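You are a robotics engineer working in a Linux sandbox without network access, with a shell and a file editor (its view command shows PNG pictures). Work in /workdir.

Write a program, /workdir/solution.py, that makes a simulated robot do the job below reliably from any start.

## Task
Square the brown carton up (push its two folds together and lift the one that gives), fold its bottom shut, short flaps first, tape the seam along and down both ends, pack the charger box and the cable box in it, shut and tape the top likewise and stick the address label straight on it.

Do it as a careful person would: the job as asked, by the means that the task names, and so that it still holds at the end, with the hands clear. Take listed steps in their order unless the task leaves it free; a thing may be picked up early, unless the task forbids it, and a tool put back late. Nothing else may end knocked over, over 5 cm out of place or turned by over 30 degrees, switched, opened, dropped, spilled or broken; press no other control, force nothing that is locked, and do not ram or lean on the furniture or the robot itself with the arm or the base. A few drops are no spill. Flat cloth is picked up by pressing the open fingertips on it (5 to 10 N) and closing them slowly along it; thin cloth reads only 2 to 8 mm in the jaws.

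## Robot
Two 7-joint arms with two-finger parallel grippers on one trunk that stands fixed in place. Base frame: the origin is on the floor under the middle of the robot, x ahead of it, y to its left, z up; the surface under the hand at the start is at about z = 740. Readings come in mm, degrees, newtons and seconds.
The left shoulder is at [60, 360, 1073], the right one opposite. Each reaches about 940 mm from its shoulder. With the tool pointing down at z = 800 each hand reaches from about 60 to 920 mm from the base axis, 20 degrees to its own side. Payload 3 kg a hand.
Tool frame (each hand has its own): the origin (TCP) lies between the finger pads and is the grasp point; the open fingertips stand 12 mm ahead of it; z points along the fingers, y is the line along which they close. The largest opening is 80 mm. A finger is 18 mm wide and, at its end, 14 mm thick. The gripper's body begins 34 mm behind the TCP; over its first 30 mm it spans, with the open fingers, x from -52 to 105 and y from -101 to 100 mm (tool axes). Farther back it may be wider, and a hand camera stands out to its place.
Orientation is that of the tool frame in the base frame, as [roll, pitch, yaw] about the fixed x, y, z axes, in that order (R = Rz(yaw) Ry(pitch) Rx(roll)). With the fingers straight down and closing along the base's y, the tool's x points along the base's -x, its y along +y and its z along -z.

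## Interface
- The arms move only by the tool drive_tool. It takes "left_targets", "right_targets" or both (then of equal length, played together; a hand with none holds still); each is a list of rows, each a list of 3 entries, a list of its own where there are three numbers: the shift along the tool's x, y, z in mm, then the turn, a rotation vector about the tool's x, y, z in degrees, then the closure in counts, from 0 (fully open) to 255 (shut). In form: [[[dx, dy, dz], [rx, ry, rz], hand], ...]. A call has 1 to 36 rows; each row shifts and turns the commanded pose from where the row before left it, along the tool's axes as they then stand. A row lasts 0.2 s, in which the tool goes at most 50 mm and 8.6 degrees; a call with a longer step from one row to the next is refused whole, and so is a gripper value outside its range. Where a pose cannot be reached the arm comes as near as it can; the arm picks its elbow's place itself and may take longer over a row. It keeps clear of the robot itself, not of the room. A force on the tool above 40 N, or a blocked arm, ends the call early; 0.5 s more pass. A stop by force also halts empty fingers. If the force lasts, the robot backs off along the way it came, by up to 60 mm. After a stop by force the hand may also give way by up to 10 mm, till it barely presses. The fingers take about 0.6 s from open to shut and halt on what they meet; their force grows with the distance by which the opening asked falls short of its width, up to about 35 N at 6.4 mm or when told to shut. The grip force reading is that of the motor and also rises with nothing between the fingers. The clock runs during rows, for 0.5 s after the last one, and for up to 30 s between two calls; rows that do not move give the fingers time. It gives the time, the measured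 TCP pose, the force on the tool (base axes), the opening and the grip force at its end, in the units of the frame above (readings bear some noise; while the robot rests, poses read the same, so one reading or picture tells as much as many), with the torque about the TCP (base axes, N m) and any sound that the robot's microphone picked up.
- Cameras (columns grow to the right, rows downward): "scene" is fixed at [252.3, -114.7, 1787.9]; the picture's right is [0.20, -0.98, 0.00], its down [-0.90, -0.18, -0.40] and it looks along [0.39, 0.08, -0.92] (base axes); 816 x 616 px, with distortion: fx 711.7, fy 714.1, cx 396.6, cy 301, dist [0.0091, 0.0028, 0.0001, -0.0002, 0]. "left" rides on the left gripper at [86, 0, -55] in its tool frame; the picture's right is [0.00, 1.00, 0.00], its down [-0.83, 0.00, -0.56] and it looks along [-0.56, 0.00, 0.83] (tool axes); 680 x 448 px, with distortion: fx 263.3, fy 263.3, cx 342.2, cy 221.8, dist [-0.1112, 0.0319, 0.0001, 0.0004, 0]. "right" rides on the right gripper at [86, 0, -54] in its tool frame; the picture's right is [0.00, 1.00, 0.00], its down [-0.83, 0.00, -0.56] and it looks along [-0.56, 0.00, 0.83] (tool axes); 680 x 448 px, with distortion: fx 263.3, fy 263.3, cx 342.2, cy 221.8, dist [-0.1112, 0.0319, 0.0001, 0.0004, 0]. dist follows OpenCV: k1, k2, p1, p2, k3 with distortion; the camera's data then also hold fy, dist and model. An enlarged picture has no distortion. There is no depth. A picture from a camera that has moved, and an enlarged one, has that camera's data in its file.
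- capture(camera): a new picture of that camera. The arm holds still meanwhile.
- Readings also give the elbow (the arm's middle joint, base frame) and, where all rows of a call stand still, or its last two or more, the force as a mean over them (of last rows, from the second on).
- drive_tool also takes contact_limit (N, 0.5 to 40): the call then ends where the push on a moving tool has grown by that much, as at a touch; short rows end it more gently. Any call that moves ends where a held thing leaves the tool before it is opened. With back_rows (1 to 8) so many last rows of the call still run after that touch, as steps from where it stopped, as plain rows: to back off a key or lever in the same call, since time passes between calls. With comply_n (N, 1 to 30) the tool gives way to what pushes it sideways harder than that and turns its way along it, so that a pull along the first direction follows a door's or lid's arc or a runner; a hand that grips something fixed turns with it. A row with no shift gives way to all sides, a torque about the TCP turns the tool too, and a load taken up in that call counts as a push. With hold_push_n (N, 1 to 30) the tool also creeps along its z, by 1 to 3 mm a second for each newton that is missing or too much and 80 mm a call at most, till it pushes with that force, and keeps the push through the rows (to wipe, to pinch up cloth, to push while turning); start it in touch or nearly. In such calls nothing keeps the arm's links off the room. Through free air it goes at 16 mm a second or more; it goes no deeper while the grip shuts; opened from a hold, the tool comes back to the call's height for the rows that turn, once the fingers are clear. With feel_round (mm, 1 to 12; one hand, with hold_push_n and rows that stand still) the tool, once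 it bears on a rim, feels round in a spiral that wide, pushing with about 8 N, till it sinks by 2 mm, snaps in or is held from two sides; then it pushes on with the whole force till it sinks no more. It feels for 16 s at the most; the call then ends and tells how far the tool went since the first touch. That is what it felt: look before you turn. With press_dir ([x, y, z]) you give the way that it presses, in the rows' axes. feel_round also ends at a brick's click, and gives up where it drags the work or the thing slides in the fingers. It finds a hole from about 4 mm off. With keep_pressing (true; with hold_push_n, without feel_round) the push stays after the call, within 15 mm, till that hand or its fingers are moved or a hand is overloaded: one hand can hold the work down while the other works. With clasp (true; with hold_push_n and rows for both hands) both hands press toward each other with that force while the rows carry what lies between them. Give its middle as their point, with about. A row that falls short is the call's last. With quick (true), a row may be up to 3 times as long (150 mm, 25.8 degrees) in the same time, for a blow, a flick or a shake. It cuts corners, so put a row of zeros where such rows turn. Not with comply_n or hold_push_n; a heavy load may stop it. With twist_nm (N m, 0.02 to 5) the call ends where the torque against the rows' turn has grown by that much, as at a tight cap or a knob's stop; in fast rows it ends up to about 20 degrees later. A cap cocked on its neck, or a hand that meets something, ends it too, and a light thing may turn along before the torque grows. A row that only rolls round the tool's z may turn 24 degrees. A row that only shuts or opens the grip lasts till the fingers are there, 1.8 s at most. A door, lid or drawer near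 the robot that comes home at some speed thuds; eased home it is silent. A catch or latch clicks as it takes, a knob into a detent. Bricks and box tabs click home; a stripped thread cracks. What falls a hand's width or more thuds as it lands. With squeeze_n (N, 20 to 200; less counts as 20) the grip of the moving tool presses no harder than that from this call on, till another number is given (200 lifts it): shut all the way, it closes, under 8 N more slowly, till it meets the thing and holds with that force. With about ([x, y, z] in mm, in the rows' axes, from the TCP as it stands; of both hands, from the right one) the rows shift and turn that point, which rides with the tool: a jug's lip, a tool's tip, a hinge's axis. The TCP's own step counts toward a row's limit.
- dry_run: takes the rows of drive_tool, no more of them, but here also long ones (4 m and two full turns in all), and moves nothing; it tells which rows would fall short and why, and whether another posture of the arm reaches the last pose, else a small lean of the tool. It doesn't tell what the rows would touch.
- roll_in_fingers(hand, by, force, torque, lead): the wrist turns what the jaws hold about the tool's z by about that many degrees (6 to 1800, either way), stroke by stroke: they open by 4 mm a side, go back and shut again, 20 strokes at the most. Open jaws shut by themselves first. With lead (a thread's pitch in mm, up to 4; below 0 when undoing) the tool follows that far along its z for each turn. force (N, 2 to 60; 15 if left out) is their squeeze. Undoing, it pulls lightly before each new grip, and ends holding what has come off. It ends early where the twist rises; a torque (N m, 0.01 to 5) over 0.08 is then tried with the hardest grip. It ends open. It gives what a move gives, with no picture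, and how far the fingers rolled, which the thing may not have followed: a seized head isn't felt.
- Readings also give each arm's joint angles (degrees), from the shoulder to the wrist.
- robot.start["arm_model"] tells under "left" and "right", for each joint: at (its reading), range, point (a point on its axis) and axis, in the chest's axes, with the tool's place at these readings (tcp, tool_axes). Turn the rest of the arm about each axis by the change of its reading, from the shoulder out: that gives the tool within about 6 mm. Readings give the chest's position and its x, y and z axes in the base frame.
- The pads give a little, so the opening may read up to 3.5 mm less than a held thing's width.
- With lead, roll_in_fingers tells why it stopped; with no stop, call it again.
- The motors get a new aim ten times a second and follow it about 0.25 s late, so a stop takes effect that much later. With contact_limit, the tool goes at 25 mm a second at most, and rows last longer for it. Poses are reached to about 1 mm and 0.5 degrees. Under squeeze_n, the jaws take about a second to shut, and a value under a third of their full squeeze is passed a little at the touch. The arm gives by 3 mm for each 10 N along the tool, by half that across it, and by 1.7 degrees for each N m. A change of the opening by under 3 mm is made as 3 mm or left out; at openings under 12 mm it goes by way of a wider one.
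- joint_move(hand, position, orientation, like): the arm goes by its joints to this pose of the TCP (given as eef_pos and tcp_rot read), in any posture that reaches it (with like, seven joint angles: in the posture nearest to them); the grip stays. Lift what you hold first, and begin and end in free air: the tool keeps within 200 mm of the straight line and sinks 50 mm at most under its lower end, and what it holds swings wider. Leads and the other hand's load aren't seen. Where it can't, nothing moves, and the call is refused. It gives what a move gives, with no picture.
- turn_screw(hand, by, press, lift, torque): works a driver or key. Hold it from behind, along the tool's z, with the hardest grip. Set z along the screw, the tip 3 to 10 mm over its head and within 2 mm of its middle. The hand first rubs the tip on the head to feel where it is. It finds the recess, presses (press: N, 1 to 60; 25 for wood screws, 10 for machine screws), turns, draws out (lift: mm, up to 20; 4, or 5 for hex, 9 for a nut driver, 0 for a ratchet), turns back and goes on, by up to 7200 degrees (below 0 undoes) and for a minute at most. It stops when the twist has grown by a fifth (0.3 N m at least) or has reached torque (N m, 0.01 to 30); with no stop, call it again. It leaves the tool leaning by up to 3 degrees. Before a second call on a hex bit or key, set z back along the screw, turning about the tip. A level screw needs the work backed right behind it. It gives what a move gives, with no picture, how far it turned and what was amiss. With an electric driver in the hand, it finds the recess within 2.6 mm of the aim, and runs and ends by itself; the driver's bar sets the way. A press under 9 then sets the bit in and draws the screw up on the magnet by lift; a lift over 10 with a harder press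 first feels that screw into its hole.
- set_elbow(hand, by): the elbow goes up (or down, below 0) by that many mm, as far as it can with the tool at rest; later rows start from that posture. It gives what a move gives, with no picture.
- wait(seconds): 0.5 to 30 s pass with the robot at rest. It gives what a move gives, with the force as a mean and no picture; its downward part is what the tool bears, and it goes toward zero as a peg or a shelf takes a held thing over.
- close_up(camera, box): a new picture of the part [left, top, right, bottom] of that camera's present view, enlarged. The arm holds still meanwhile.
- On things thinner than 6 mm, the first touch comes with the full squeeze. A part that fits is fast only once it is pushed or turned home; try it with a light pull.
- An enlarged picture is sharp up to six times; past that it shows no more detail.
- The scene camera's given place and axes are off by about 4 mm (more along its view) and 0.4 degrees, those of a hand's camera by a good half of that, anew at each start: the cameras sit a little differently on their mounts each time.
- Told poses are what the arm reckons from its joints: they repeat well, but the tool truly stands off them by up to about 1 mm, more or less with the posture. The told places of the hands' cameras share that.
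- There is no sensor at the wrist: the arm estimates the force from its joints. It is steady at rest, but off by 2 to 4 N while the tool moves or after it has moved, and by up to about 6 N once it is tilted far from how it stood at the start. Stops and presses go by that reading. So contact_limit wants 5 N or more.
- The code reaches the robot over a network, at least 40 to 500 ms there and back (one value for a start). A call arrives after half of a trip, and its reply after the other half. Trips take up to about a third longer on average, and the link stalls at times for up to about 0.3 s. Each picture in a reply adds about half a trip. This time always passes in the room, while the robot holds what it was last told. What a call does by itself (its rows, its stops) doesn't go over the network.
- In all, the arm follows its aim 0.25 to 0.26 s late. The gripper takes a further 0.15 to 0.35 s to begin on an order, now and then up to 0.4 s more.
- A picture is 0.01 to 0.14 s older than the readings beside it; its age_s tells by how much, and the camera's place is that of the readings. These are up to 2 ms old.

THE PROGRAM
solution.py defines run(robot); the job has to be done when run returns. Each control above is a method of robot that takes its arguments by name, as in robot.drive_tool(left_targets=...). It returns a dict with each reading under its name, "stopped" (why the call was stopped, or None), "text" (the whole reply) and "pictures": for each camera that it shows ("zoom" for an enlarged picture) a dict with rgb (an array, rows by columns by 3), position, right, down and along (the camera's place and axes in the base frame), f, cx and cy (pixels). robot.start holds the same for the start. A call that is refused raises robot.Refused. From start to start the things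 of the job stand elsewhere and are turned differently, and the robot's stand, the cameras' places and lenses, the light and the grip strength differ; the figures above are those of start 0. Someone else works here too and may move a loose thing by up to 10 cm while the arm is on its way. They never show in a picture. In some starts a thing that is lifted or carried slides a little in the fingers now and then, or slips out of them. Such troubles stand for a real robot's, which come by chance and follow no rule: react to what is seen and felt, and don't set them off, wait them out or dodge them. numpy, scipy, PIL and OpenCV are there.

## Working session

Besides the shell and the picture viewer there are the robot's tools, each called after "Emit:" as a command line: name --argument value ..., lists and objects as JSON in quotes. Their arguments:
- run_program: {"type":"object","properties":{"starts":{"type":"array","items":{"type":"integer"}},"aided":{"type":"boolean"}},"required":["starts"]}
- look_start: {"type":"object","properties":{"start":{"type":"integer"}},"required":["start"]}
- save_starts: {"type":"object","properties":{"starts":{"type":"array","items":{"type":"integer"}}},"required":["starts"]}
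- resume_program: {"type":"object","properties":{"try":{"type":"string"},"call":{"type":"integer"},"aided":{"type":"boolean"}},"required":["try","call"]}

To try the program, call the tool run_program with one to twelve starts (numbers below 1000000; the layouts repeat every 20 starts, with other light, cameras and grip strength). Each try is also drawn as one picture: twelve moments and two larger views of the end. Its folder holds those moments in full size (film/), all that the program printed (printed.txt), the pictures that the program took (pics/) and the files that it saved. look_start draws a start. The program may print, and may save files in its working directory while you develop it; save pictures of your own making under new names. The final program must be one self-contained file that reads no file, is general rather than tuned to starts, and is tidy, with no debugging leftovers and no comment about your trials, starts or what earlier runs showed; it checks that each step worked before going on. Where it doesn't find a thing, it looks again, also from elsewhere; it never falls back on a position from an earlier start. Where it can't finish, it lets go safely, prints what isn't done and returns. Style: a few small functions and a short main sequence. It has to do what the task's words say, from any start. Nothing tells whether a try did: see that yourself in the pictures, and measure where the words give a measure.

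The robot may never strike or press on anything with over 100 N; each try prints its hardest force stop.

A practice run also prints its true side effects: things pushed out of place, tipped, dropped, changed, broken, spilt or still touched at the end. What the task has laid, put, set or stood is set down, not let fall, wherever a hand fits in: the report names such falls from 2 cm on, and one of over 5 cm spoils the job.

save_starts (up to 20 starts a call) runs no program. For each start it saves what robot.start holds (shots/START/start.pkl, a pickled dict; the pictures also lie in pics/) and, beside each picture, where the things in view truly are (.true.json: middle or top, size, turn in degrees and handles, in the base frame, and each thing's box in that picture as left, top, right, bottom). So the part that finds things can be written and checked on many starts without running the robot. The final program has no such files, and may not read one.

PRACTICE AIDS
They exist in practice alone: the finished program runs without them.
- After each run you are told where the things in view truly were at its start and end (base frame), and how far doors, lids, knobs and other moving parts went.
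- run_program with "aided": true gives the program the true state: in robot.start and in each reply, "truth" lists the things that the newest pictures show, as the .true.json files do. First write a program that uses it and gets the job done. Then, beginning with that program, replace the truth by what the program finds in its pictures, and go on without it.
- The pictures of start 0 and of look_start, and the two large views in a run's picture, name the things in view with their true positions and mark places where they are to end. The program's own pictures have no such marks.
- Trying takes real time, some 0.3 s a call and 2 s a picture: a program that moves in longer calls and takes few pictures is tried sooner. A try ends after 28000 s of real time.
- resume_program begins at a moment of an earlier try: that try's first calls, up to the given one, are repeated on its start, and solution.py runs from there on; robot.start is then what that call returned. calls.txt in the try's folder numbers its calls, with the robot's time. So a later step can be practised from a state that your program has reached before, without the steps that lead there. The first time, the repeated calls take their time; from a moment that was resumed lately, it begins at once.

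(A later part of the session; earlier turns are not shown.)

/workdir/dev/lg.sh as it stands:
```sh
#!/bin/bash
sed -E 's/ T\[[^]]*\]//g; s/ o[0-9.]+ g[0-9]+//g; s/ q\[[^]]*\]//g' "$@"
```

Emit:
run_program --starts '[200,201,202,203,204,205,206,207,208,209]'

```text
start 200: the program ran to its end; ended at 988 s after 391 calls; force stops 0; side effects: none; picture: runs/060_start200/film.png
truly, at the start (base frame, mm): charger box middle [569.0, 279.0, 758.0], turned 1.0 degrees; brown carton inside top [663.0, 0.0, 813.0], turned -174.0 degrees; cable box middle [619.0, 157.0, 753.0], turned -54.0 degrees; address label middle [745.0, 169.0, 815.0], turned -89.0 degrees; brown carton front top flap middle [676.0, -130.0, 742.0], turned to 0.0 degrees (shut 90.0, open 0.0); brown carton left top flap middle [706.0, -123.0, 748.0], turned to 0.0 degrees (shut 90.0, open 0.0); brown carton back top flap middle [537.0, -145.0, 751.0], turned to 0.0 degrees (shut 90.0, open 0.0); brown carton right top flap middle [507.0, -144.0, 744.0], turned to -0.0 degrees (shut 90.0, open 0.0); brown carton left wall middle [698.0, -41.0, 748.0], turned to 2.0 degrees (shut 90.0, open 0.0); brown carton back wall middle [528.0, -59.0, 751.0], turned to 178.0 degrees (shut 90.0, open 0.0); red tape gun middle [570.0, -416.0, 769.0], turned 28.0 degrees; leaflet middle [925.0, -284.0, 873.0], turned -84.0 degrees; brown carton right wall middle [498.0, -62.0, 744.0], turned to 2.0 degrees (shut 90.0, open 0.0); brown carton left bottom flap middle [689.0, 41.0, 748.0], turned to 0.0 degrees (shut 90.0, open 0.0); brown carton front bottom flap middle [659.0, 41.0, 742.0], turned to 0.0 degrees (shut 90.0, open 0.0); brown carton back bottom flap middle [520.0, 27.0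, 751.0], turned to 0.0 degrees (shut 90.0, open 0.0)
truly, at the end (base frame, mm): brown carton middle [494.0, -57.0, 792.0], turned -3.0 degrees; address label middle [495.0, -107.0, 845.0], turned -93.0 degrees; brown carton back top flap middle [489.0, -165.0, 843.0], turned to 90.5 degrees (shut 90.0, open 0.0); brown carton back wall middle [487.0, -200.0, 792.0], turned to 90.4 degrees (shut 90.0, open 0.0); brown carton left top flap middle [424.0, -125.0, 837.0], turned to 92.8 degrees (shut 90.0, open 0.0); red tape gun middle [574.0, -409.0, 769.0], turned 29.0 degrees; brown carton right top flap middle [557.0, -133.0, 838.0], turned to 92.4 degrees (shut 90.0, open 0.0); brown carton front top flap middle [492.0, -92.0, 843.0], turned to 90.5 degrees (shut 90.0, open 0.0); brown carton left wall middle [389.0, -123.0, 792.0], turned to 89.6 degrees (shut 90.0, open 0.0); brown carton back bottom flap middle [489.0, -165.0, 742.0], turned to 90.0 degrees (shut 90.0, open 0.0); brown carton right wall middle [592.0, -135.0, 792.0], turned to 89.6 degrees (shut 90.0, open 0.0)
truly, parts that move: brown carton front top flap turns from 90 (shut) to 0 (open) degrees: 0 at the start, -57.5 to 90.8 on the way, 90.5 at the end; brown carton left top flap turns from 90 (shut) to 0 (open) degrees: 0 at the start, -25 to 153.7 on the way, 92.8 at the end; brown carton back top flap turns from 90 (shut) to 0 (open) degrees: 0 at the start, -54.7 to 90.9 on the way, 90.5 at the end; brown carton right top flap turns from 90 (shut) to 0 (open) degrees: -0 at the start, -24.7 to 153.5 on the way, 92.4 at the end; brown carton left wall turns from 90 (shut) to 0 (open) degrees: 2 at the start, 2 to 135 on the way, 89.6 at the end; brown carton back wall turns from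 90 (shut) to 0 (open) degrees: 178 at the start, 45 to 178 on the way, 90.4 at the end; brown carton right wall turns from 90 (shut) to 0 (open) degrees: 2 at the start, 2 to 135 on the way, 89.6 at the end; brown carton left bottom flap turns from 90 (shut) to 0 (open) degrees: 0 at the start, 0 to 148.9 on the way, 89.7 at the end
shut_and_tape: the "gun" thing is no longer where it was
DONE

start 201: the program ran to its end; ended at 933 s after 426 calls; force stops 0; side effects: none; picture: runs/060_start201/film.png
truly, at the start (base frame, mm): brown carton middle [629.0, -120.0, 742.0], turned -107.0 degrees; charger box middle [653.0, 102.0, 758.0], turned -41.0 degrees; brown carton inside top [586.0, -107.0, 813.0], turned -107.0 degrees; cable box middle [709.0, 241.0, 753.0], turned -124.0 degrees; address label middle [876.0, 153.0, 815.0], turned -79.0 degrees; brown carton back wall middle [589.0, -254.0, 751.0], turned to 178.0 degrees (shut 90.0, open 0.0); brown carton right wall middle [580.0, -283.0, 744.0], turned to 2.0 degrees (shut 90.0, open 0.0); brown carton back bottom flap middle [506.0, -229.0, 751.0], turned to 0.0 degrees (shut 90.0, open 0.0); brown carton back top flap middle [671.0, -279.0, 751.0], turned to 0.0 degrees (shut 90.0, open 0.0); brown carton right bottom flap middle [501.0, -259.0, 744.0], turned to -0.0 degrees (shut 90.0, open 0.0); brown carton right top flap middle [659.0, -307.0, 744.0], turned to -0.0 degrees (shut 90.0, open 0.0); brown carton left wall middle [637.0, -91.0, 748.0], turned to 2.0 degrees (shut 90.0, open 0.0); brown carton front bottom flap middle [546.0, -95.0, 742.0], turned to 0.0 degrees (shut 90.0, open 0.0); brown carton front top flap middle [711.0, -145.0, 742.0], turned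 to 0.0 degrees (shut 90.0, open 0.0); brown carton left bottom flap middle [558.0, -68.0, 748.0], turned to 0.0 degrees (shut 90.0, open 0.0); brown carton left top flap middle [716.0, -115.0, 748.0], turned to 0.0 degrees (shut 90.0, open 0.0)
truly, at the end (base frame, mm): brown carton middle [492.0, -56.0, 792.0], turned -3.0 degrees; address label middle [505.0, -108.0, 845.0], turned -93.0 degrees; brown carton back top flap middle [487.0, -164.0, 843.0], turned to 90.4 degrees (shut 90.0, open 0.0); brown carton back wall middle [486.0, -199.0, 792.0], turned to 90.5 degrees (shut 90.0, open 0.0); brown carton left top flap middle [423.0, -124.0, 838.0], turned to 92.5 degrees (shut 90.0, open 0.0); brown carton right top flap middle [555.0, -131.0, 838.0], turned to 91.9 degrees (shut 90.0, open 0.0); brown carton front top flap middle [490.0, -92.0, 843.0], turned to 90.5 degrees (shut 90.0, open 0.0); brown carton left wall middle [387.0, -123.0, 792.0], turned to 89.5 degrees (shut 90.0, open 0.0); red tape gun middle [652.0, -481.0, 769.0], turned 9.0 degrees; brown carton back bottom flap middle [487.0, -164.0, 742.0], turned to 90.0 degrees (shut 90.0, open 0.0); brown carton right wall middle [591.0, -133.0, 792.0], turned to 89.5 degrees (shut 90.0, open 0.0)
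truly, parts that move: brown carton back wall turns from 90 (shut) to 0 (open) degrees: 178 at the start, 45 to 178 on the way, 90.5 at the end; brown carton right wall turns from 90 (shut) to 0 (open) degrees: 2 at the start, 2 to 135 on the way, 89.5 at the end; brown carton back bottom flap turns from 90 (shut) to 0 (open) degrees: 0 at the start, -57.5 to 91.1 on the way, 90 at the end; brown carton back top flap turns from 90 (shut) to 0 (open) degrees: 0 at the start, -52.3 to 90.9 on the way, 90.4 at the end; brown carton right bottom flap turns from 90 (shut) to 0 (open) degrees: -0 at the start, -0 to 156 on the way, 89.7 at the end; brown carton right top flap turns from 90 (shut) to 0 (open) degrees: -0 at the start, -23.5 to 148.4 on the way, 91.9 at the end; brown carton left wall turns from 90 (shut) to 0 (open) degrees: 2 at the start, 2 to 135 on the way, 89.5 at the end; brown carton front bottom flap turns from 90 (shut) to 0 (open) degrees: 0 at the start, -62.1 to 90.9 on the way, 90 at the end
park_box: the charger box is not in the jaws
park_box: stopped in row 4 (left hand): the held thing left the tool; the commanded pose is now the measured one
shut_and_tape: stopped in row 10 (right hand): the held thing left the tool; the commanded pose is now the measured one
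DONE

start 202: the program ran to its end; ended at 452 s after 172 calls; force stops 3, the hardest at 56 N; side effects: none; picture: runs/060_start202/film.png
truly, at the start (base frame, mm): brown carton middle [507.0, -219.0, 742.0], turned -149.0 degrees; charger box middle [693.0, -116.0, 758.0], turned -159.0 degrees; brown carton inside top [484.0, -181.0, 813.0], turned -149.0 degrees; cable box middle [649.0, 62.0, 753.0], turned 147.0 degrees; address label middle [775.0, 77.0, 815.0], turned -97.0 degrees; brown carton back top flap middle [432.0, -366.0, 751.0], turned to 0.0 degrees (shut 90.0, open 0.0); brown carton back wall middle [388.0, -292.0, 751.0], turned to 178.0 degrees (shut 90.0, open 0.0); brown carton right top flap middle [405.0, -378.0, 744.0], turned to -0.0 degrees (shut 90.0, open 0.0); brown carton front top flap middle [552.0, -293.0, 742.0], turned to 0.0 degrees (shut 90.0, open 0.0); brown carton right wall middle [362.0, -308.0, 744.0], turned to 2.0 degrees (shut 90.0, open 0.0); brown carton left top flap middle [576.0, -274.0, 748.0], turned to 0.0 degrees (shut 90.0, open 0.0); brown carton left wall middle [533.0, -204.0, 748.0], turned to 2.0 degrees (shut 90.0, open 0.0); brown carton back bottom flap middle [343.0, -218.0, 751.0], turned to 0.0 degrees (shut 90.0, open 0.0); brown carton right bottom flap middle [319.0, -237.0, 744.0], turned to -0.0 degrees (shut 90.0, open 0.0); brown carton front bottom flap middle [462.0, -146.0, 742.0], turned to 0.0 degrees (shut 90.0, open 0.0); brown carton left bottom flap middle [490.0, -133.0, 748.0], turned to 0.0 degrees (shut 90.0, open 0.0)
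truly, at the end (base frame, mm): brown carton middle [274.0, -201.0, 861.0], turned -63.0 degrees; charger box middle [549.0, 245.0, 758.0], turned -90.0 degrees; brown carton inside top [338.0, -169.0, 906.0], turned -63.0 degrees; cable box middle [425.0, 246.0, 753.0], turned 90.0 degrees; address label middle [775.0, 77.0, 815.0], turned -97.0 degrees; brown carton right bottom flap middle [389.0, -277.0, 943.0], turned to 15.8 degrees (shut 90.0, open 0.0); brown carton back bottom flap middle [428.0, -184.0, 945.0], turned to -21.6 degrees (shut 90.0, open 0.0); brown carton right wall middle [390.0, -287.0, 861.0], turned to 67.5 degrees (shut 90.0, open 0.0); brown carton front bottom flap middle [263.0, -207.0, 946.0], turned to -20.1 degrees (shut 90.0, open 0.0); brown carton back wall middle [417.0, -190.0, 861.0], turned to 112.5 degrees (shut 90.0, open 0.0); brown carton left bottom flap middle [301.0, -114.0, 943.0], turned to 16.0 degrees (shut 90.0, open 0.0); brown carton right top flap middle [390.0, -287.0, 779.0], turned to -0.9 degrees (shut 90.0, open 0.0); brown carton back top flap middle [416.0, -190.0, 775.0], turned to 1.2 degrees (shut 90.0, open 0.0); brown carton left wall middle [300.0, -104.0, 861.0], turned to 67.5 degrees (shut 90.0, open 0.0); brown carton front top flap middle [274.0, -201.0, 775.0], turned to 0.3 degrees (shut 90.0, open 0.0)
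truly, parts that move: brown carton back top flap turns from 90 (shut) to 0 (open) degrees: 0 at the start, -1.7 to 1.8 on the way, 1.2 at the end; brown carton back wall turns from 90 (shut) to 0 (open) degrees: 178 at the start, 45 to 178 on the way, 112.5 at the end; brown carton right top flap turns from 90 (shut) to 0 (open) degrees: -0 at the start, -0.9 to -0 on the way, -0.9 at the end; brown carton front top flap turns from 90 (shut) to 0 (open) degrees: 0 at the start, -1.1 to 1.5 on the way, 0.3 at the end; brown carton right wall turns from 90 (shut) to 0 (open) degrees: 2 at the start, 2 to 135 on the way, 67.5 at the end; brown carton left top flap turns from 90 (shut) to 0 (open) degrees: 0 at the start, 0 to 0 on the way, -0 at the end; brown carton left wall turns from 90 (shut) to 0 (open) degrees: 2 at the start, 2 to 135 on the way, 67.5 at the end; brown carton back bottom flap turns from 90 (shut) to 0 (open) degrees: 0 at the start, -54.6 to 0 on the way, -21.6 at the end
fold_short_flaps: stopped in row 11 (left hand): the force on the tool passed its limit at 56 N (the readings are from after the stop); the commanded pose is now the measured one
fold_short_flaps: stopped in row 6 (left hand): the force on the tool passed its limit at 52 N (the readings are from after the stop); the commanded pose is now the measured one
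fold_short_flaps: stopped in row 9 (right hand): the force on the tool passed its limit at 46 N (the readings are from after the stop); the commanded pose is now the measured one
fold_short_flaps: stopped in row 10 (left hand): the arm was blocked (hand on something outside); the commanded pose is now the measured one
fold_short_flaps: the left hand cannot reach
GAVE UP folding the short bottom flaps

start 203: the program ran to its end; ended at 371 s after 177 calls; force stops 1, the hardest at 45 N; side effects: none; picture: runs/060_start203/film.png
truly, at the start (base frame, mm): brown carton middle [657.0, -208.0, 742.0], turned -108.0 degrees; charger box middle [616.0, 23.0, 758.0], turned 47.0 degrees; brown carton inside top [615.0, -194.0, 813.0], turned -108.0 degrees; cable box middle [456.0, 166.0, 753.0], turned 154.0 degrees; address label middle [795.0, 63.0, 815.0], turned -104.0 degrees; brown carton back bottom flap middle [531.0, -314.0, 751.0], turned to 0.0 degrees (shut 90.0, open 0.0); brown carton right bottom flap middle [525.0, -344.0, 744.0], turned to -0.0 degrees (shut 90.0, open 0.0); brown carton back wall middle [613.0, -341.0, 751.0], turned to 178.0 degrees (shut 90.0, open 0.0); brown carton right wall middle [603.0, -370.0, 744.0], turned to 2.0 degrees (shut 90.0, open 0.0); brown carton front bottom flap middle [575.0, -181.0, 742.0], turned to 0.0 degrees (shut 90.0, open 0.0); brown carton left bottom flap middle [588.0, -154.0, 748.0], turned to 0.0 degrees (shut 90.0, open 0.0); brown carton left wall middle [666.0, -180.0, 748.0], turned to 2.0 degrees (shut 90.0, open 0.0); brown carton back top flap middle [695.0, -368.0, 751.0], turned to 0.0 degrees (shut 90.0, open 0.0); brown carton right top flap middle [682.0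, -396.0, 744.0], turned to -0.0 degrees (shut 90.0, open 0.0); brown carton front top flap middle [739.0, -235.0, 742.0], turned to 0.0 degrees (shut 90.0, open 0.0); brown carton left top flap middle [745.0, -206.0, 748.0], turned to 0.0 degrees (shut 90.0, open 0.0)
truly, at the end (base frame, mm): brown carton middle [377.0, -14.0, 861.0], turned -58.0 degrees; charger box middle [550.0, 244.0, 758.0], turned 90.0 degrees; brown carton inside top [438.0, 24.0, 906.0], turned -58.0 degrees; cable box middle [427.0, 244.0, 753.0], turned 90.0 degrees; address label middle [795.0, 63.0, 815.0], turned -104.0 degrees; brown carton left bottom flap middle [396.0, 73.0, 944.0], turned to 7.2 degrees (shut 90.0, open 0.0); brown carton right bottom flap middle [502.0, -90.0, 944.0], turned to 8.3 degrees (shut 90.0, open 0.0); brown carton left wall middle [395.0, 77.0, 861.0], turned to 60.9 degrees (shut 90.0, open 0.0); brown carton back bottom flap middle [541.0, 9.0, 938.0], turned to -43.9 degrees (shut 90.0, open 0.0); brown carton right wall middle [503.0, -95.0, 861.0], turned to 60.9 degrees (shut 90.0, open 0.0); brown carton front bottom flap middle [358.0, -26.0, 940.0], turned to -39.2 degrees (shut 90.0, open 0.0); brown carton left top flap middle [395.0, 77.0, 779.0], turned to -0.0 degrees (shut 90.0, open 0.0); brown carton back wall middle [520.0, -4.0, 861.0], turned to 119.1 degrees (shut 90.0, open 0.0); brown carton right top flap middle [503.0, -96.0, 779.0], turned to -1.2 degrees (shut 90.0, open 0.0)
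truly, parts that move: brown carton back bottom flap turns from 90 (shut) to 0 (open) degrees: 0 at the start, -71.4 to 0 on the way, -43.9 at the end; brown carton right bottom flap turns from 90 (shut) to 0 (open) degrees: -0 at the start, -0 to 13.9 on the way, 8.3 at the end; brown carton back wall turns from 90 (shut) to 0 (open) degrees: 178 at the start, 45 to 178 on the way, 119.1 at the end; brown carton right wall turns from 90 (shut) to 0 (open) degrees: 2 at the start, 2 to 135 on the way, 60.9 at the end; brown carton front bottom flap turns from 90 (shut) to 0 (open) degrees: 0 at the start, -46.1 to 0.1 on the way, -39.2 at the end; brown carton left bottom flap turns from 90 (shut) to 0 (open) degrees: 0 at the start, 0 to 22.3 on the way, 7.2 at the end; brown carton left wall turns from 90 (shut) to 0 (open) degrees: 2 at the start, 2 to 135 on the way, 60.9 at the end; brown carton back top flap turns from 90 (shut) to 0 (open) degrees: 0 at the start, -0.8 to 1.1 on the way, 0.7 at the end
fold_short_flaps: stopped in row 14 (left hand): the force on the tool passed its limit at 45 N (the readings are from after the stop); the commanded pose is now the measured one
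fold_short_flaps: nothing of the kind "open" is to be seen
fold_short_flaps: nothing of the kind "open" is to be seen
fold_short_flaps: nothing of the kind "open" is to be seen
fold_short_flaps: nothing of the kind "open" is to be seen
GAVE UP folding the short bottom flaps

start 204: the program ran to its end; ended at 964 s after 373 calls; force stops 0; side effects: none; picture: runs/060_start204/film.png
truly, at the start (base frame, mm): brown carton middle [517.0, -236.0, 742.0], turned -34.0 degrees; charger box middle [738.0, -102.0, 758.0], turned -131.0 degrees; brown carton inside top [493.0, -274.0, 813.0], turned -34.0 degrees; cable box middle [573.0, 122.0, 753.0], turned -129.0 degrees; address label middle [810.0, 75.0, 815.0], turned -72.0 degrees; brown carton back bottom flap middle [586.0, -386.0, 751.0], turned to 0.0 degrees (shut 90.0, open 0.0); brown carton back wall middle [634.0, -314.0, 751.0], turned to 178.0 degrees (shut 90.0, open 0.0); brown carton front bottom flap middle [470.0, -308.0, 742.0], turned to 0.0 degrees (shut 90.0, open 0.0); brown carton left bottom flap middle [447.0, -289.0, 748.0], turned to 0.0 degrees (shut 90.0, open 0.0); red tape gun middle [579.0, -603.0, 769.0], turned 37.0 degrees; brown carton left wall middle [492.0, -220.0, 748.0], turned to 2.0 degrees (shut 90.0, open 0.0); brown carton back top flap middle [682.0, -242.0, 751.0], turned to 0.0 degrees (shut 90.0, open 0.0); brown carton front top flap middle [565.0, -164.0, 742.0], turned to 0.0 degrees (shut 90.0, open 0.0); brown carton left top flap middle [538.0, -151.0, 748.0], turned to 0.0 degrees (shut 90.0, open 0.0); label feeder middle [834.0, 83.0, 777.0], turned -72.0 degrees; leaflet middle [912.0, -320.0, 873.0], turned -92.0 degrees
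truly, at the end (base frame, mm): brown carton middle [490.0, -57.0, 792.0], turned -5.0 degrees; address label middle [502.0, -106.0, 845.0], turned -94.0 degrees; brown carton back top flap middle [485.0, -165.0, 843.0], turned to 90.2 degrees (shut 90.0, open 0.0); brown carton back wall middle [482.0, -200.0, 792.0], turned to 91.5 degrees (shut 90.0, open 0.0); brown carton left top flap middle [420.0, -123.0, 839.0], turned to 90.0 degrees (shut 90.0, open 0.0); brown carton right top flap middle [552.0, -135.0, 839.0], turned to 90.0 degrees (shut 90.0, open 0.0); brown carton front top flap middle [487.0, -92.0, 843.0], turned to 90.3 degrees (shut 90.0, open 0.0); brown carton left wall middle [385.0, -121.0, 792.0], turned to 88.5 degrees (shut 90.0, open 0.0); red tape gun middle [585.0, -591.0, 769.0], turned 39.0 degrees; brown carton right wall middle [588.0, -137.0, 792.0], turned to 88.5 degrees (shut 90.0, open 0.0)
truly, parts that move: brown carton back bottom flap turns from 90 (shut) to 0 (open) degrees: 0 at the start, -58 to 90.6 on the way, 90 at the end; brown carton back wall turns from 90 (shut) to 0 (open) degrees: 178 at the start, 45 to 178 on the way, 91.5 at the end; brown carton front bottom flap turns from 90 (shut) to 0 (open) degrees: 0 at the start, -61.5 to 90.5 on the way, 90 at the end; brown carton left bottom flap turns from 90 (shut) to 0 (open) degrees: 0 at the start, 0 to 153.4 on the way, 89.7 at the end; brown carton left wall turns from 90 (shut) to 0 (open) degrees: 2 at the start, 2 to 135 on the way, 88.5 at the end; brown carton back top flap turns from 90 (shut) to 0 (open) degrees: 0 at the start, -56.1 to 90.6 on the way, 90.2 at the end; brown carton front top flap turns from 90 (shut) to 0 (open) degrees: 0 at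 the start, -58.1 to 90.5 on the way, 90.3 at the end; brown carton left top flap turns from 90 (shut) to 0 (open) degrees: 0 at the start, -25.1 to 155.8 on the way, 90 at the end
park_box: the fingers do not get round the cable box
DONE

start 205: the program ran to its end; ended at 795 s after 373 calls; force stops 0; side effects: none; picture: runs/060_start205/film.png
truly, at the start (base frame, mm): brown carton middle [612.0, -93.0, 742.0], turned -103.0 degrees; charger box middle [717.0, 146.0, 758.0], turned 157.0 degrees; brown carton inside top [568.0, -83.0, 813.0], turned -103.0 degrees; cable box middle [605.0, 235.0, 753.0], turned -81.0 degrees; address label middle [857.0, 233.0, 815.0], turned -69.0 degrees; brown carton back bottom flap middle [496.0, -210.0, 751.0], turned to 0.0 degrees (shut 90.0, open 0.0); brown carton front bottom flap middle [528.0, -73.0, 742.0], turned to 0.0 degrees (shut 90.0, open 0.0); brown carton left bottom flap middle [538.0, -45.0, 748.0], turned to 0.0 degrees (shut 90.0, open 0.0); brown carton back wall middle [580.0, -229.0, 751.0], turned to 178.0 degrees (shut 90.0, open 0.0); brown carton right bottom flap middle [493.0, -240.0, 744.0], turned to -0.0 degrees (shut 90.0, open 0.0); brown carton left wall middle [619.0, -63.0, 748.0], turned to 2.0 degrees (shut 90.0, open 0.0); brown carton right wall middle [573.0, -259.0, 744.0], turned to 2.0 degrees (shut 90.0, open 0.0); brown carton back top flap middle [664.0, -248.0, 751.0], turned to 0.0 degrees (shut 90.0, open 0.0); brown carton left top flap middle [699.0, -82.0, 748.0], turned to 0.0 degrees (shut 90.0, open 0.0); brown carton front top flap middle [696.0, -112.0, 742.0], turned to 0.0 degrees (shut 90.0, open 0.0); brown carton right top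 flap middle [654.0, -277.0, 744.0], turned to -0.0 degrees (shut 90.0, open 0.0)
truly, at the end (base frame, mm): brown carton middle [491.0, -58.0, 792.0], turned -2.0 degrees; address label middle [503.0, -108.0, 845.0], turned -92.0 degrees; brown carton back top flap middle [491.0, -166.0, 843.0], turned to 90.3 degrees (shut 90.0, open 0.0); brown carton back wall middle [490.0, -201.0, 792.0], turned to 91.5 degrees (shut 90.0, open 0.0); brown carton left top flap middle [424.0, -126.0, 839.0], turned to 90.0 degrees (shut 90.0, open 0.0); brown carton right top flap middle [557.0, -132.0, 839.0], turned to 90.0 degrees (shut 90.0, open 0.0); brown carton front top flap middle [490.0, -93.0, 843.0], turned to 90.3 degrees (shut 90.0, open 0.0); brown carton left wall middle [389.0, -126.0, 792.0], turned to 88.5 degrees (shut 90.0, open 0.0); brown carton back bottom flap middle [491.0, -166.0, 742.0], turned to 90.0 degrees (shut 90.0, open 0.0); brown carton right wall middle [592.0, -133.0, 792.0], turned to 88.5 degrees (shut 90.0, open 0.0)
truly, parts that move: brown carton back bottom flap turns from 90 (shut) to 0 (open) degrees: 0 at the start, -59.5 to 90.6 on the way, 90 at the end; brown carton front bottom flap turns from 90 (shut) to 0 (open) degrees: 0 at the start, -63.4 to 90.5 on the way, 90 at the end; brown carton left bottom flap turns from 90 (shut) to 0 (open) degrees: 0 at the start, 0 to 156.6 on the way, 89.7 at the end; brown carton back wall turns from 90 (shut) to 0 (open) degrees: 178 at the start, 45 to 178 on the way, 91.5 at the end; brown carton right bottom flap turns from 90 (shut) to 0 (open) degrees: -0 at the start, -0 to 154.2 on the way, 89.7 at the end; brown carton left wall turns from 90 (shut) to 0 (open) degrees: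 2 at the start, 2 to 135 on the way, 88.5 at the end; brown carton right wall turns from 90 (shut) to 0 (open) degrees: 2 at the start, 2 to 135 on the way, 88.5 at the end; brown carton back top flap turns from 90 (shut) to 0 (open) degrees: 0 at the start, -52.6 to 90.5 on the way, 90.3 at the end
pack_box: the fingers do not get round the charger box
DONE

start 206: the program ran to its end; ended at 1092 s after 494 calls; force stops 4, the hardest at 40 N; side effects: none; picture: runs/060_start206/film.png
truly, at the start (base frame, mm): brown carton middle [508.0, -193.0, 742.0], turned 154.0 degrees; charger box middle [702.0, -45.0, 758.0], turned 81.0 degrees; brown carton inside top [528.0, -153.0, 813.0], turned 154.0 degrees; cable box middle [649.0, 147.0, 753.0], turned -76.0 degrees; address label middle [798.0, 145.0, 815.0], turned -70.0 degrees; brown carton left top flap middle [500.0, -281.0, 748.0], turned to 0.0 degrees (shut 90.0, open 0.0); brown carton front top flap middle [471.0, -271.0, 742.0], turned to 0.0 degrees (shut 90.0, open 0.0); brown carton left wall middle [536.0, -206.0, 748.0], turned to 2.0 degrees (shut 90.0, open 0.0); brown carton left bottom flap middle [571.0, -132.0, 748.0], turned to 0.0 degrees (shut 90.0, open 0.0); brown carton back top flap middle [345.0, -211.0, 751.0], turned to 0.0 degrees (shut 90.0, open 0.0); brown carton front bottom flap middle [546.0, -115.0, 742.0], turned to 0.0 degrees (shut 90.0, open 0.0); brown carton back wall middle [382.0, -133.0, 751.0], turned to 178.0 degrees (shut 90.0, open 0.0); red tape gun middle [634.0, -572.0, 769.0], turned 10.0 degrees; brown carton back bottom flap middle [420.0, -55.0, 751.0], turned to 0.0 degrees (shut 90.0, open 0.0); label feeder middle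 [823.0, 154.0, 777.0], turned -70.0 degrees
truly, at the end (base frame, mm): brown carton middle [494.0, -53.0, 792.0], turned -3.0 degrees; address label middle [496.0, -103.0, 845.0], turned -93.0 degrees; brown carton back top flap middle [489.0, -161.0, 844.0], turned to 90.0 degrees (shut 90.0, open 0.0); brown carton back wall middle [487.0, -197.0, 793.0], turned to 90.6 degrees (shut 90.0, open 0.0); brown carton left top flap middle [425.0, -121.0, 839.0], turned to 90.1 degrees (shut 90.0, open 0.0); brown carton right top flap middle [557.0, -129.0, 840.0], turned to 89.7 degrees (shut 90.0, open 0.0); brown carton front top flap middle [492.0, -89.0, 843.0], turned to 90.1 degrees (shut 90.0, open 0.0); brown carton left wall middle [389.0, -119.0, 793.0], turned to 89.4 degrees (shut 90.0, open 0.0); brown carton right wall middle [592.0, -131.0, 793.0], turned to 89.4 degrees (shut 90.0, open 0.0)
truly, parts that move: brown carton left top flap turns from 90 (shut) to 0 (open) degrees: 0 at the start, -26.6 to 158.4 on the way, 90.1 at the end; brown carton front top flap turns from 90 (shut) to 0 (open) degrees: 0 at the start, -61.9 to 90.8 on the way, 90.1 at the end; brown carton left wall turns from 90 (shut) to 0 (open) degrees: 2 at the start, 2 to 135 on the way, 89.4 at the end; brown carton left bottom flap turns from 90 (shut) to 0 (open) degrees: 0 at the start, 0 to 150.5 on the way, 89.7 at the end; brown carton back top flap turns from 90 (shut) to 0 (open) degrees: 0 at the start, -53.3 to 90.9 on the way, 90 at the end; brown carton front bottom flap turns from 90 (shut) to 0 (open) degrees: 0 at the start, -66.1 to 90.6 on the way, 89.7 at the end; brown carton back wall turns from 90 (shut) to 0 (open) degrees: 178 at the start, 45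 to 178 on the way, 90.6 at the end; brown carton back bottom flap turns from 90 (shut) to 0 (open) degrees: 0 at the start, -59.8 to 90.7 on the way, 89.7 at the end
stick_label: the label does not lie straight on the carton
stick_label: nothing of the kind "label" is to be seen
stick_label: nothing of the kind "label" is to be seen
stick_label: nothing of the kind "label" is to be seen
stick_label: nothing of the kind "label" is to be seen
GAVE UP sticking the label on

start 207: the program ran to its end; ended at 914 s after 358 calls; force stops 0; side effects: none; picture: runs/060_start207/film.png
truly, at the start (base frame, mm): brown carton middle [620.0, -263.0, 742.0], turned -101.0 degrees; charger box middle [544.0, -63.0, 758.0], turned 44.0 degrees; brown carton inside top [576.0, -255.0, 813.0], turned -101.0 degrees; cable box middle [656.0, 88.0, 753.0], turned 119.0 degrees; address label middle [804.0, 49.0, 815.0], turned -93.0 degrees; brown carton back bottom flap middle [508.0, -383.0, 751.0], turned to 0.0 degrees (shut 90.0, open 0.0); brown carton back wall middle [592.0, -400.0, 751.0], turned to 178.0 degrees (shut 90.0, open 0.0); brown carton front bottom flap middle [535.0, -246.0, 742.0], turned to 0.0 degrees (shut 90.0, open 0.0); brown carton right bottom flap middle [506.0, -414.0, 744.0], turned to -0.0 degrees (shut 90.0, open 0.0); brown carton left bottom flap middle [545.0, -218.0, 748.0], turned to 0.0 degrees (shut 90.0, open 0.0); brown carton right wall middle [587.0, -430.0, 744.0], turned to 2.0 degrees (shut 90.0, open 0.0); brown carton left wall middle [626.0, -234.0, 748.0], turned to 2.0 degrees (shut 90.0, open 0.0); brown carton back top flap middle [677.0, -417.0, 751.0], turned to 0.0 degrees (shut 90.0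, open 0.0); brown carton right top flap middle [667.0, -446.0, 744.0], turned to -0.0 degrees (shut 90.0, open 0.0); brown carton front top flap middle [705.0, -280.0, 742.0], turned to 0.0 degrees (shut 90.0, open 0.0); brown carton left top flap middle [707.0, -250.0, 748.0], turned to 0.0 degrees (shut 90.0, open 0.0)
truly, at the end (base frame, mm): brown carton middle [493.0, -55.0, 792.0], turned -3.0 degrees; address label middle [493.0, -105.0, 845.0], turned -93.0 degrees; brown carton back top flap middle [490.0, -163.0, 843.0], turned to 90.4 degrees (shut 90.0, open 0.0); brown carton back wall middle [488.0, -199.0, 793.0], turned to 90.8 degrees (shut 90.0, open 0.0); brown carton left top flap middle [425.0, -124.0, 838.0], turned to 92.3 degrees (shut 90.0, open 0.0); brown carton right top flap middle [557.0, -131.0, 838.0], turned to 91.6 degrees (shut 90.0, open 0.0); brown carton front top flap middle [492.0, -91.0, 843.0], turned to 90.5 degrees (shut 90.0, open 0.0); brown carton left wall middle [389.0, -122.0, 792.0], turned to 89.2 degrees (shut 90.0, open 0.0); brown carton back bottom flap middle [490.0, -163.0, 742.0], turned to 89.9 degrees (shut 90.0, open 0.0); brown carton right wall middle [593.0, -132.0, 792.0], turned to 89.2 degrees (shut 90.0, open 0.0)
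truly, parts that move: brown carton back bottom flap turns from 90 (shut) to 0 (open) degrees: 0 at the start, -58.9 to 90.8 on the way, 89.9 at the end; brown carton back wall turns from 90 (shut) to 0 (open) degrees: 178 at the start, 45 to 178 on the way, 90.8 at the end; brown carton front bottom flap turns from 90 (shut) to 0 (open) degrees: 0 at the start, -60.7 to 90.6 on the way, 90 at the end; brown carton right bottom flap turns from 90 (shut) to 0 (open) degrees: -0 at the start, -0 to 153.1 on the way, 89.7 at the end; brown carton left bottom flap turns from 90 (shut) to 0 (open) degrees: 0 at the start, 0 to 153.6 on the way, 89.7 at the end; brown carton right wall turns from 90 (shut) to 0 (open) degrees: 2 at the start, 2 to 135 on the way, 89.2 at the end; brown carton left wall turns from 90 (shut) to 0 (open) degrees: 2 at the start, 2 to 135 on the way, 89.2 at the end; brown carton back top flap turns from 90 (shut) to 0 (open) degrees: 0 at the start, -56.6 to 90.9 on the way, 90.4 at the end
DONE

start 208: the program ran to its end; ended at 864 s after 364 calls; force stops 0; side effects: none; picture: runs/060_start208/film.png
truly, at the start (base frame, mm): brown carton middle [704.0, -132.0, 742.0], turned -79.0 degrees; charger box middle [671.0, 39.0, 758.0], turned -14.0 degrees; brown carton inside top [660.0, -141.0, 813.0], turned -79.0 degrees; cable box middle [580.0, 174.0, 753.0], turned 94.0 degrees; address label middle [802.0, 161.0, 815.0], turned -90.0 degrees; brown carton back bottom flap middle [647.0, -286.0, 751.0], turned to 0.0 degrees (shut 90.0, open 0.0); brown carton back wall middle [731.0, -269.0, 751.0], turned to 178.0 degrees (shut 90.0, open 0.0); red tape gun middle [639.0, -508.0, 769.0], turned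 30.0 degrees; brown carton front bottom flap middle [619.0, -149.0, 742.0], turned to 0.0 degrees (shut 90.0, open 0.0); brown carton left bottom flap middle [617.0, -119.0, 748.0], turned to 0.0 degrees (shut 90.0, open 0.0); brown carton back top flap middle [816.0, -252.0, 751.0], turned to 0.0 degrees (shut 90.0, open 0.0); brown carton left wall middle [698.0, -103.0, 748.0], turned to 2.0 degrees (shut 90.0, open 0.0); label feeder middle [828.0, 161.0, 777.0], turned -90.0 degrees; brown carton front top flap middle [788.0, -115.0, 742.0], turned to 0.0 degrees (shut 90.0, open 0.0); brown carton left top flap middle [778.0, -86.0, 748.0], turned to 0.0 degrees (shut 90.0, open 0.0); leaflet middle [962.0, -204.0, 873.0], turned -86.0 degrees
truly, at the end (base frame, mm): brown carton middle [490.0, -57.0, 792.0], turned -2.0 degrees; address label middle [503.0, -108.0, 845.0], turned -91.0 degrees; brown carton back top flap middle [487.0, -164.0, 843.0], turned to 90.6 degrees (shut 90.0, open 0.0); brown carton back wall middle [485.0, -200.0, 793.0], turned to 90.5 degrees (shut 90.0, open 0.0); brown carton left top flap middle [421.0, -126.0, 836.0], turned to 94.7 degrees (shut 90.0, open 0.0); brown carton right top flap middle [554.0, -131.0, 837.0], turned to 93.7 degrees (shut 90.0, open 0.0); brown carton front top flap middle [489.0, -92.0, 843.0], turned to 90.6 degrees (shut 90.0, open 0.0); brown carton left wall middle [386.0, -124.0, 792.0], turned to 89.5 degrees (shut 90.0, open 0.0); red tape gun middle [650.0, -493.0, 769.0], turned 32.0 degrees; brown carton right wall middle [589.0, -132.0, 792.0], turned to 89.5 degrees (shut 90.0, open 0.0)
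truly, parts that move: brown carton back bottom flap turns from 90 (shut) to 0 (open) degrees: 0 at the start, -59.1 to 90.7 on the way, 89.9 at the end; brown carton back wall turns from 90 (shut) to 0 (open) degrees: 178 at the start, 45 to 178 on the way, 90.5 at the end; brown carton front bottom flap turns from 90 (shut) to 0 (open) degrees: 0 at the start, -60.3 to 90.6 on the way, 90 at the end; brown carton left bottom flap turns from 90 (shut) to 0 (open) degrees: 0 at the start, 0 to 152.6 on the way, 89.7 at the end; brown carton back top flap turns from 90 (shut) to 0 (open) degrees: 0 at the start, -55.4 to 91.1 on the way, 90.6 at the end; brown carton left wall turns from 90 (shut) to 0 (open) degrees: 2 at the start, 2 to 135 on the way, 89.5 at the end; brown carton front top flap turns from 90 (shut) to 0 (open) degrees: 0 at the start, -56.9 to 91 on the way, 90.6 at the end; brown carton left top flap turns from 90 (shut) to 0 (open) degrees: 0 at the start, -25.4 to 159.4 on the way, 94.7 at the end
DONE

start 209: the program ran to its end; ended at 220 s after 121 calls; force stops 0; side effects: charger box was let fall 3 cm into its place; picture: runs/060_start209/film.png
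truly, at the start (base frame, mm): brown carton middle [564.0, -154.0, 742.0], turned -123.0 degrees; charger box middle [603.0, 125.0, 758.0], turned 133.0 degrees; brown carton inside top [527.0, -130.0, 813.0], turned -123.0 degrees; cable box middle [490.0, 240.0, 753.0], turned -102.0 degrees; address label middle [748.0, 83.0, 815.0], turned -93.0 degrees; brown carton back wall middle [489.0, -272.0, 751.0], turned to 178.0 degrees (shut 90.0, open 0.0); brown carton back top flap middle [562.0, -318.0, 751.0], turned to 0.0 degrees (shut 90.0, open 0.0); brown carton right wall middle [473.0, -297.0, 744.0], turned to 2.0 degrees (shut 90.0, open 0.0); brown carton right top flap middle [542.0, -341.0, 744.0], turned to -0.0 degrees (shut 90.0, open 0.0); brown carton back bottom flap middle [416.0, -225.0, 751.0], turned to 0.0 degrees (shut 90.0, open 0.0); brown carton left wall middle [581.0, -128.0, 748.0], turned to 2.0 degrees (shut 90.0, open 0.0); brown carton front top flap middle [637.0, -200.0, 742.0], turned to 0.0 degrees (shut 90.0, open 0.0); brown carton left top flap middle [650.0, -173.0, 748.0], turned to 0.0 degrees (shut 90.0, open 0.0); brown carton right bottom flap middle [403.0, -253.0, 744.0], turned to -0.0 degrees (shut 90.0, open 0.0); brown carton front bottom flap middle [492.0, -107.0, 742.0], turned to 0.0 degrees (shut 90.0, open 0.0); brown carton left bottom flap middle [511.0, -84.0, 748.0], turned to 0.0 degrees (shut 90.0, open 0.0)
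truly, at the end (base frame, mm): charger box middle [597.0, 94.0, 782.0], turned 127.0 degrees; brown carton inside top [527.0, -130.0, 813.0], turned -123.0 degrees; cable box middle [425.0, 245.0, 753.0], turned -90.0 degrees; address label middle [748.0, 83.0, 815.0], turned -93.0 degrees; brown carton right wall middle [473.0, -297.0, 744.0], turned to 2.0 degrees (shut 90.0, open 0.0); brown carton back wall middle [489.0, -272.0, 751.0], turned to 178.0 degrees (shut 90.0, open 0.0); brown carton right top flap middle [542.0, -341.0, 744.0], turned to -0.0 degrees (shut 90.0, open 0.0); brown carton back top flap middle [562.0, -318.0, 751.0], turned to 0.0 degrees (shut 90.0, open 0.0); brown carton right bottom flap middle [403.0, -253.0, 744.0], turned to -0.0 degrees (shut 90.0, open 0.0); brown carton back bottom flap middle [416.0, -225.0, 751.0], turned to 0.0 degrees (shut 90.0, open 0.0); red tape gun middle [651.0, -476.0, 769.0], turned 14.0 degrees
truly, parts that move: brown carton back wall turns from 90 (shut) to 0 (open) degrees: 178 at the start, 178 to 178 on the way, 178 at the end; brown carton back top flap turns from 90 (shut) to 0 (open) degrees: 0 at the start, 0 to 0 on the way, 0 at the end; brown carton right wall turns from 90 (shut) to 0 (open) degrees: 2 at the start, 2 to 2 on the way, 2 at the end; brown carton right top flap turns from 90 (shut) to 0 (open) degrees: -0 at the start, -0 to -0 on the way, -0 at the end; brown carton back bottom flap turns from 90 (shut) to 0 (open) degrees: 0 at the start, 0 to 0 on the way, 0 at the end; brown carton left wall turns from 90 (shut) to 0 (open) degrees: 2 at the start, 2 to 2 on the way, 2 at the end; brown carton front top flap turns from 90 (shut) to 0 (open) degrees: 0 at the start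, 0 to 0 on the way, 0 at the end; brown carton left top flap turns from 90 (shut) to 0 (open) degrees: 0 at the start, 0 to 0 on the way, 0 at the end
park_box: stopped in row 1 (left hand): the held thing left the tool; the commanded pose is now the measured one
park_box: nothing of the kind "charger" is to be seen
park_box: nothing of the kind "charger" is to be seen
park_box: nothing of the kind "charger" is to be seen
park_box: nothing of the kind "charger" is to be seen
GAVE UP moving the other box out of the way
```

```bash
cd /workdir/dev; for s in 202 203; do echo "--- $s"; awk '/^== 4/,/HITCH/' ../runs/060_start$s/log.txt | ./lg.sh | cut -c1-170; done
```

```text
--- 202
== 4 squaring the carton @58
#59 t129 look:1245 R[400,-112,1136] F[-1,-1,-1]
@60 t129 r flat 467,-109,-105 iou 0.98
#61 t135 square_up:724 L[516,77,875] F[1,1,-1] R[418,-294,879] F[1,1,-1]
#62 t138 square_up:725 L[516,77,756] F[1,1,1] R[418,-293,759] F[-1,-1,-1]
#63 t141 square_up:726 L[513,66,755] F[5,25,4] R[420,-280,759] F[-5,-26,5]
#64 t146 square_up:729 L[514,72,759] F[1,2,-2] R[450,-168,893] F[-4,-5,17]
#65 t151 square_up:729 L[557,233,856] F[0,1,-1] R[480,-55,857] F[-2,-3,8]
#67 t164 square_up:731 R[448,-175,894] F[-1,0,-1]
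#68 t166 square_up:732 L[556,234,1016] F[0,1,0] R[430,-243,1004] F[2,1,-1]
#69 t169 square_up:733 L[430,330,1120] F[1,1,0]
#70 t172 look:1245 R[305,-41,1181] F[-2,-2,-2]
@71 t172 r tube 487,-43,-105,89 iou 0.96
== 5 standing it bottom up @71
#72 t176 look:1245 R[308,-42,1181] F[0,0,-1]
@73 t176 r tube 487,-42,-105,89 iou 0.96
#74 t185 tip_over:760 L[518,132,974] F[2,0,-1] R[423,-209,970] F[-4,0,-3]
#75 t187 tip_over:761 L[506,86,843] F[2,0,-1] R[435,-162,841] F[-3,-2,-3]
#76 t190 tip_over:762 L[504,76,844] F[6,15,-1] R[440,-151,841] F[-6,-16,-4]
#77 t193 tip_over:764 L[520,71,920] F[5,15,0] R[456,-155,916] F[-5,-16,-5]
#78 t195 tip_over:766 L[529,68,885] F[6,14,1] R[465,-156,882] F[-6,-13,-4]
#79 t197 tip_over:767 L[528,68,878] F[5,16,2] R[465,-156,876] F[-5,-13,5]
#80 t199 tip_over:768 L[530,78,877] F[2,-2,0] R[460,-168,875] F[-3,-1,-5]
#81 t201 tip_over:769 L[548,143,1048] F[1,0,-1] R[442,-234,1045] F[0,-1,-4]
#82 t206 tip_over:770 L[431,330,1121] F[1,0,1] R[429,-380,1119] F[-1,-1,0]
#83 t209 look:1245 L[410,-38,1273] F[2,2,0]
@84 t209 l open 470,-37,75,3,2 iou 0.96
== 6 opening the long bottom flaps @84
#85 t216 spread_flaps:823 L[364,-9,1077] F[1,0,1] R[574,-64,1074] F[0,0,0]
#86 t218 spread_flaps:824 L[425,-24,977] F[2,1,0] R[513,-48,974] F[-1,0,1]
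#87 t222 spread_flaps:825 L[328,0,1072] F[2,0,-1] R[610,-75,1070] F[0,0,-1]
#88 t227 spread_flaps:827 L[431,330,1122] F[1,1,0] R[427,-379,1118] F[1,1,0]
#90 t232 look:1245 L[414,-38,1272] F[1,2,1]
@91 t232 l open 468,-37,74,-43,2 iou 0.97
== 7 folding the short bottom flaps @91
#92 t235 look:1245 L[411,-37,1272] F[2,0,1]
@93 t235 l open 468,-37,74,-43,2 iou 0.96
#94 t241 fold_short_flaps:848 L[504,87,1058] F[1,1,0] R[432,-160,1057] F[-2,-1,0]
#95 t243 fold_short_flaps:849 L[504,86,968] F[2,1,0] R[432,-160,967] F[-1,0,-2]
#96 t246 fold_short_flaps:850 L[493,26,949] F[2,2,11] R[456,-97,946] F[-2,-2,6] stopped in row 11 (left hand): the force on the tool passed its limit at 56 N (the reading
HITCH ['fold_short_flaps:850', 'both:225', 'move:184'] stopped in row 11 (left hand): the force on the tool passed its limit at 56 N (the readings are from after the stop
--- 203
== 4 squaring the carton @63
#64 t112 look:1245 R[404,-112,1136] F[2,1,0]
@65 t112 r flat 472,-110,-102 iou 0.97
#66 t116 square_up:724 L[512,76,874] F[-2,0,0] R[432,-297,880] F[0,0,0]
#67 t118 square_up:725 L[512,77,754] F[-1,1,1] R[433,-297,760] F[0,1,1]
#68 t121 square_up:726 L[510,66,755] F[3,28,3] R[435,-284,759] F[-5,-28,7]
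#69 t126 square_up:729 L[511,71,758] F[-1,1,-2] R[460,-172,893] F[-1,-6,16]
#70 t130 square_up:729 L[544,236,856] F[0,0,-2] R[483,-56,857] F[-2,-2,7]
#72 t142 square_up:731 R[457,-177,894] F[1,2,0]
#73 t144 square_up:732 L[545,237,1014] F[0,2,-1] R[443,-246,1004] F[1,-1,0]
#74 t148 square_up:733 L[431,330,1120] F[-1,-1,-1]
#75 t151 look:1245 R[308,-41,1181] F[2,-1,0]
@76 t151 r tube 489,-43,-103,88 iou 0.93
== 5 standing it bottom up @76
#77 t155 look:1245 R[310,-43,1181] F[1,0,0]
@78 t155 r tube 489,-44,-103,88 iou 0.93
#79 t164 tip_over:760 L[512,129,973] F[2,2,0] R[431,-216,971] F[-1,1,3]
#80 t166 tip_over:761 L[502,82,843] F[2,4,-2] R[442,-169,841] F[-2,0,2]
#81 t168 tip_over:762 L[500,71,844] F[5,16,-2] R[445,-158,841] F[-6,-15,6]
#82 t171 tip_over:764 L[515,67,920] F[5,15,-3] R[461,-160,916] F[-4,-14,2]
#83 t173 tip_over:766 L[523,65,885] F[4,16,0] R[469,-162,883] F[-3,-12,2]
#84 t175 tip_over:767 L[524,65,876] F[4,15,0] R[469,-161,875] F[-4,-12,6]
#85 t176 tip_over:768 L[524,76,877] F[2,1,-2] R[466,-173,875] F[0,1,2]
#86 t178 tip_over:769 L[539,142,1048] F[3,2,-3] R[450,-240,1046] F[-2,1,2]
#87 t183 tip_over:770 L[430,329,1120] F[-2,-1,0] R[430,-381,1119] F[1,1,-1]
#88 t186 look:1245 L[410,-43,1273] F[-1,0,-1]
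@89 t186 l open 473,-39,78,9,2 iou 0.94
== 6 opening the long bottom flaps @89
#90 t192 spread_flaps:823 L[367,-18,1077] F[-2,0,2] R[580,-62,1074] F[0,1,-1]
#91 t194 spread_flaps:824 L[427,-31,977] F[-2,0,1] R[519,-49,975] F[2,2,-1]
#92 t197 spread_flaps:825 L[329,-10,1072] F[-2,-1,-1] R[616,-70,1070] F[1,2,0]
#93 t202 spread_flaps:827 L[430,328,1121] F[-1,-1,-1] R[429,-381,1118] F[1,1,0]
#94 t205 look:1245 L[416,-41,1273] F[-2,0,1]
@95 t205 l open 472,-40,76,-41,2 iou 0.95
== 7 folding the short bottom flaps @95
#96 t207 look:1245 L[415,-42,1272] F[-2,1,1]
@97 t207 l open 472,-39,76,-41,2 iou 0.95
#98 t212 fold_short_flaps:848 L[503,83,1057] F[-1,-1,-1] R[440,-165,1055] F[1,-1,0]
#99 t213 fold_short_flaps:849 L[503,82,967] F[-2,0,0] R[441,-165,964] F[1,0,1]
#100 t217 fold_short_flaps:850 L[488,9,938] F[2,0,8] R[468,-92,937] F[-1,2,11] stopped in row 14 (left hand): the force on the tool passed its limit at 45 N (the readings
HITCH ['fold_short_flaps:850', 'both:225', 'move:184'] stopped in row 14 (left hand): the force on the tool passed its limit at 45 N (the readings are from after the stop
```

```bash
cd /workdir/dev; for s in 200 201 204 205 206 207 208 209; do echo -n "$s: "; awk '/^== 4/,/^== 9/' ../runs/060_start$s/log.txt | grep "^@" | awk '{printf "%s %s(%s) ", $4,$5,$7}'; echo; done; cat looks.py
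```

```text
200: flat 466,-109,-105(0.97) tube 490,-37,-106,88(0.94) tube 490,-36,-106,87(0.94) open 473,-30,74,6,2(0.95) open 472,-31,72,-43,2(0.95) open 472,-31,72,-43,2(0.95) open 474,-29,72,-43,102(0.98) open 473,-29,72,-43,115(0.98) open 524,-32,-9,-42,127(0.97) 
201: flat 473,-108,-103(0.98) tube 489,-39,-104,89(0.96) tube 491,-41,-103,90(0.96) open 471,-35,77,4,2(0.96) open 470,-36,75,-42,1(0.97) open 470,-36,75,-43,1(0.97) open 470,-36,74,-43,104(0.98) open 470,-36,74,-43,112(0.98) open 525,-34,-9,-42,129(0.97) 
204: flat 467,-107,-99(0.97) tube 481,-37,-100,89(0.91) tube 480,-38,-100,89(0.91) open 474,-37,81,7,2(0.96) open 473,-38,80,-42,2(0.97) open 473,-38,80,-42,2(0.97) open 474,-38,80,-42,101(0.97) open 474,-38,80,-42,114(0.97) open 526,-33,-9,-41,129(0.96) 
205: flat 471,-111,-103(0.98) tube 490,-44,-104,89(0.96) tube 490,-47,-104,90(0.96) open 470,-40,76,3,2(0.97) open 469,-40,74,-44,1(0.97) open 469,-40,74,-44,1(0.97) open 469,-39,75,-44,102(0.98) open 469,-39,75,-44,114(0.98) open 523,-33,-9,-43,132(0.97) 
206: flat 467,-108,-104(0.97) tube 488,-38,-105,88(0.94) tube 488,-38,-105,88(0.94) open 472,-36,75,5,3(0.96) open 471,-36,73,-41,3(0.96) open 472,-36,73,-41,3(0.96) open 473,-35,73,-41,100(0.96) open 472,-34,72,-41,100(0.96) open 525,-37,-9,-40,124(0.96) 
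207: flat 472,-120,-101(0.96) tube 489,-55,-103,91(0.94) tube 490,-53,-103,90(0.94) open 468,-47,77,3,1(0.97) open 470,-47,76,-43,1(0.97) open 469,-47,76,-43,1(0.97) open 469,-49,75,-43,106(0.98) open 468,-49,75,-43,116(0.98) open 526,-36,-9,-43,125(0.97) 
208: flat 471,-106,-102(0.96) tube 491,-31,-102,87(0.90) tube 490,-33,-103,88(0.90) open 479,-31,79,14,2(0.93) open 479,-32,77,-42,1(0.95) open 479,-32,77,-42,2(0.95) open 478,-33,76,-42,104(0.98) open 479,-33,76,-42,122(0.98) open 528,-31,-9,-43,137(0.96) 
209: 
from vtest import *
ims=[]
for f in sys.argv[1:]:
    r,n=f.split(':'); d=pickle.load(open(glob.glob(f'/workdir/runs/{r}*/look_{int(n):03d}.pkl')[0],'rb')); v=View(d['pic'],d['offset']); p=v.find(d['kind'],Place(0,0,d.get('yaw',7),*d['shape']),d['middle'])
    im=overlay(d['pic'],v,[(p,d['kind'],d['middle'])] if p else []).copy(); cv2.putText(im,f,(3,14),0,.5,(0,255,255)); ims.append(im)
    print(f,d['kind'],p and np.round([p.x,p.y,wrap(p.yaw),*p.shape]))
k=min(2,len(ims)); ims+=[0*ims[0]]*(-len(ims)%k)
cv2.imwrite('/workdir/pics/m.png',np.vstack([np.hstack(ims[i:i+k]) for i in range(0,len(ims),k)]))
```

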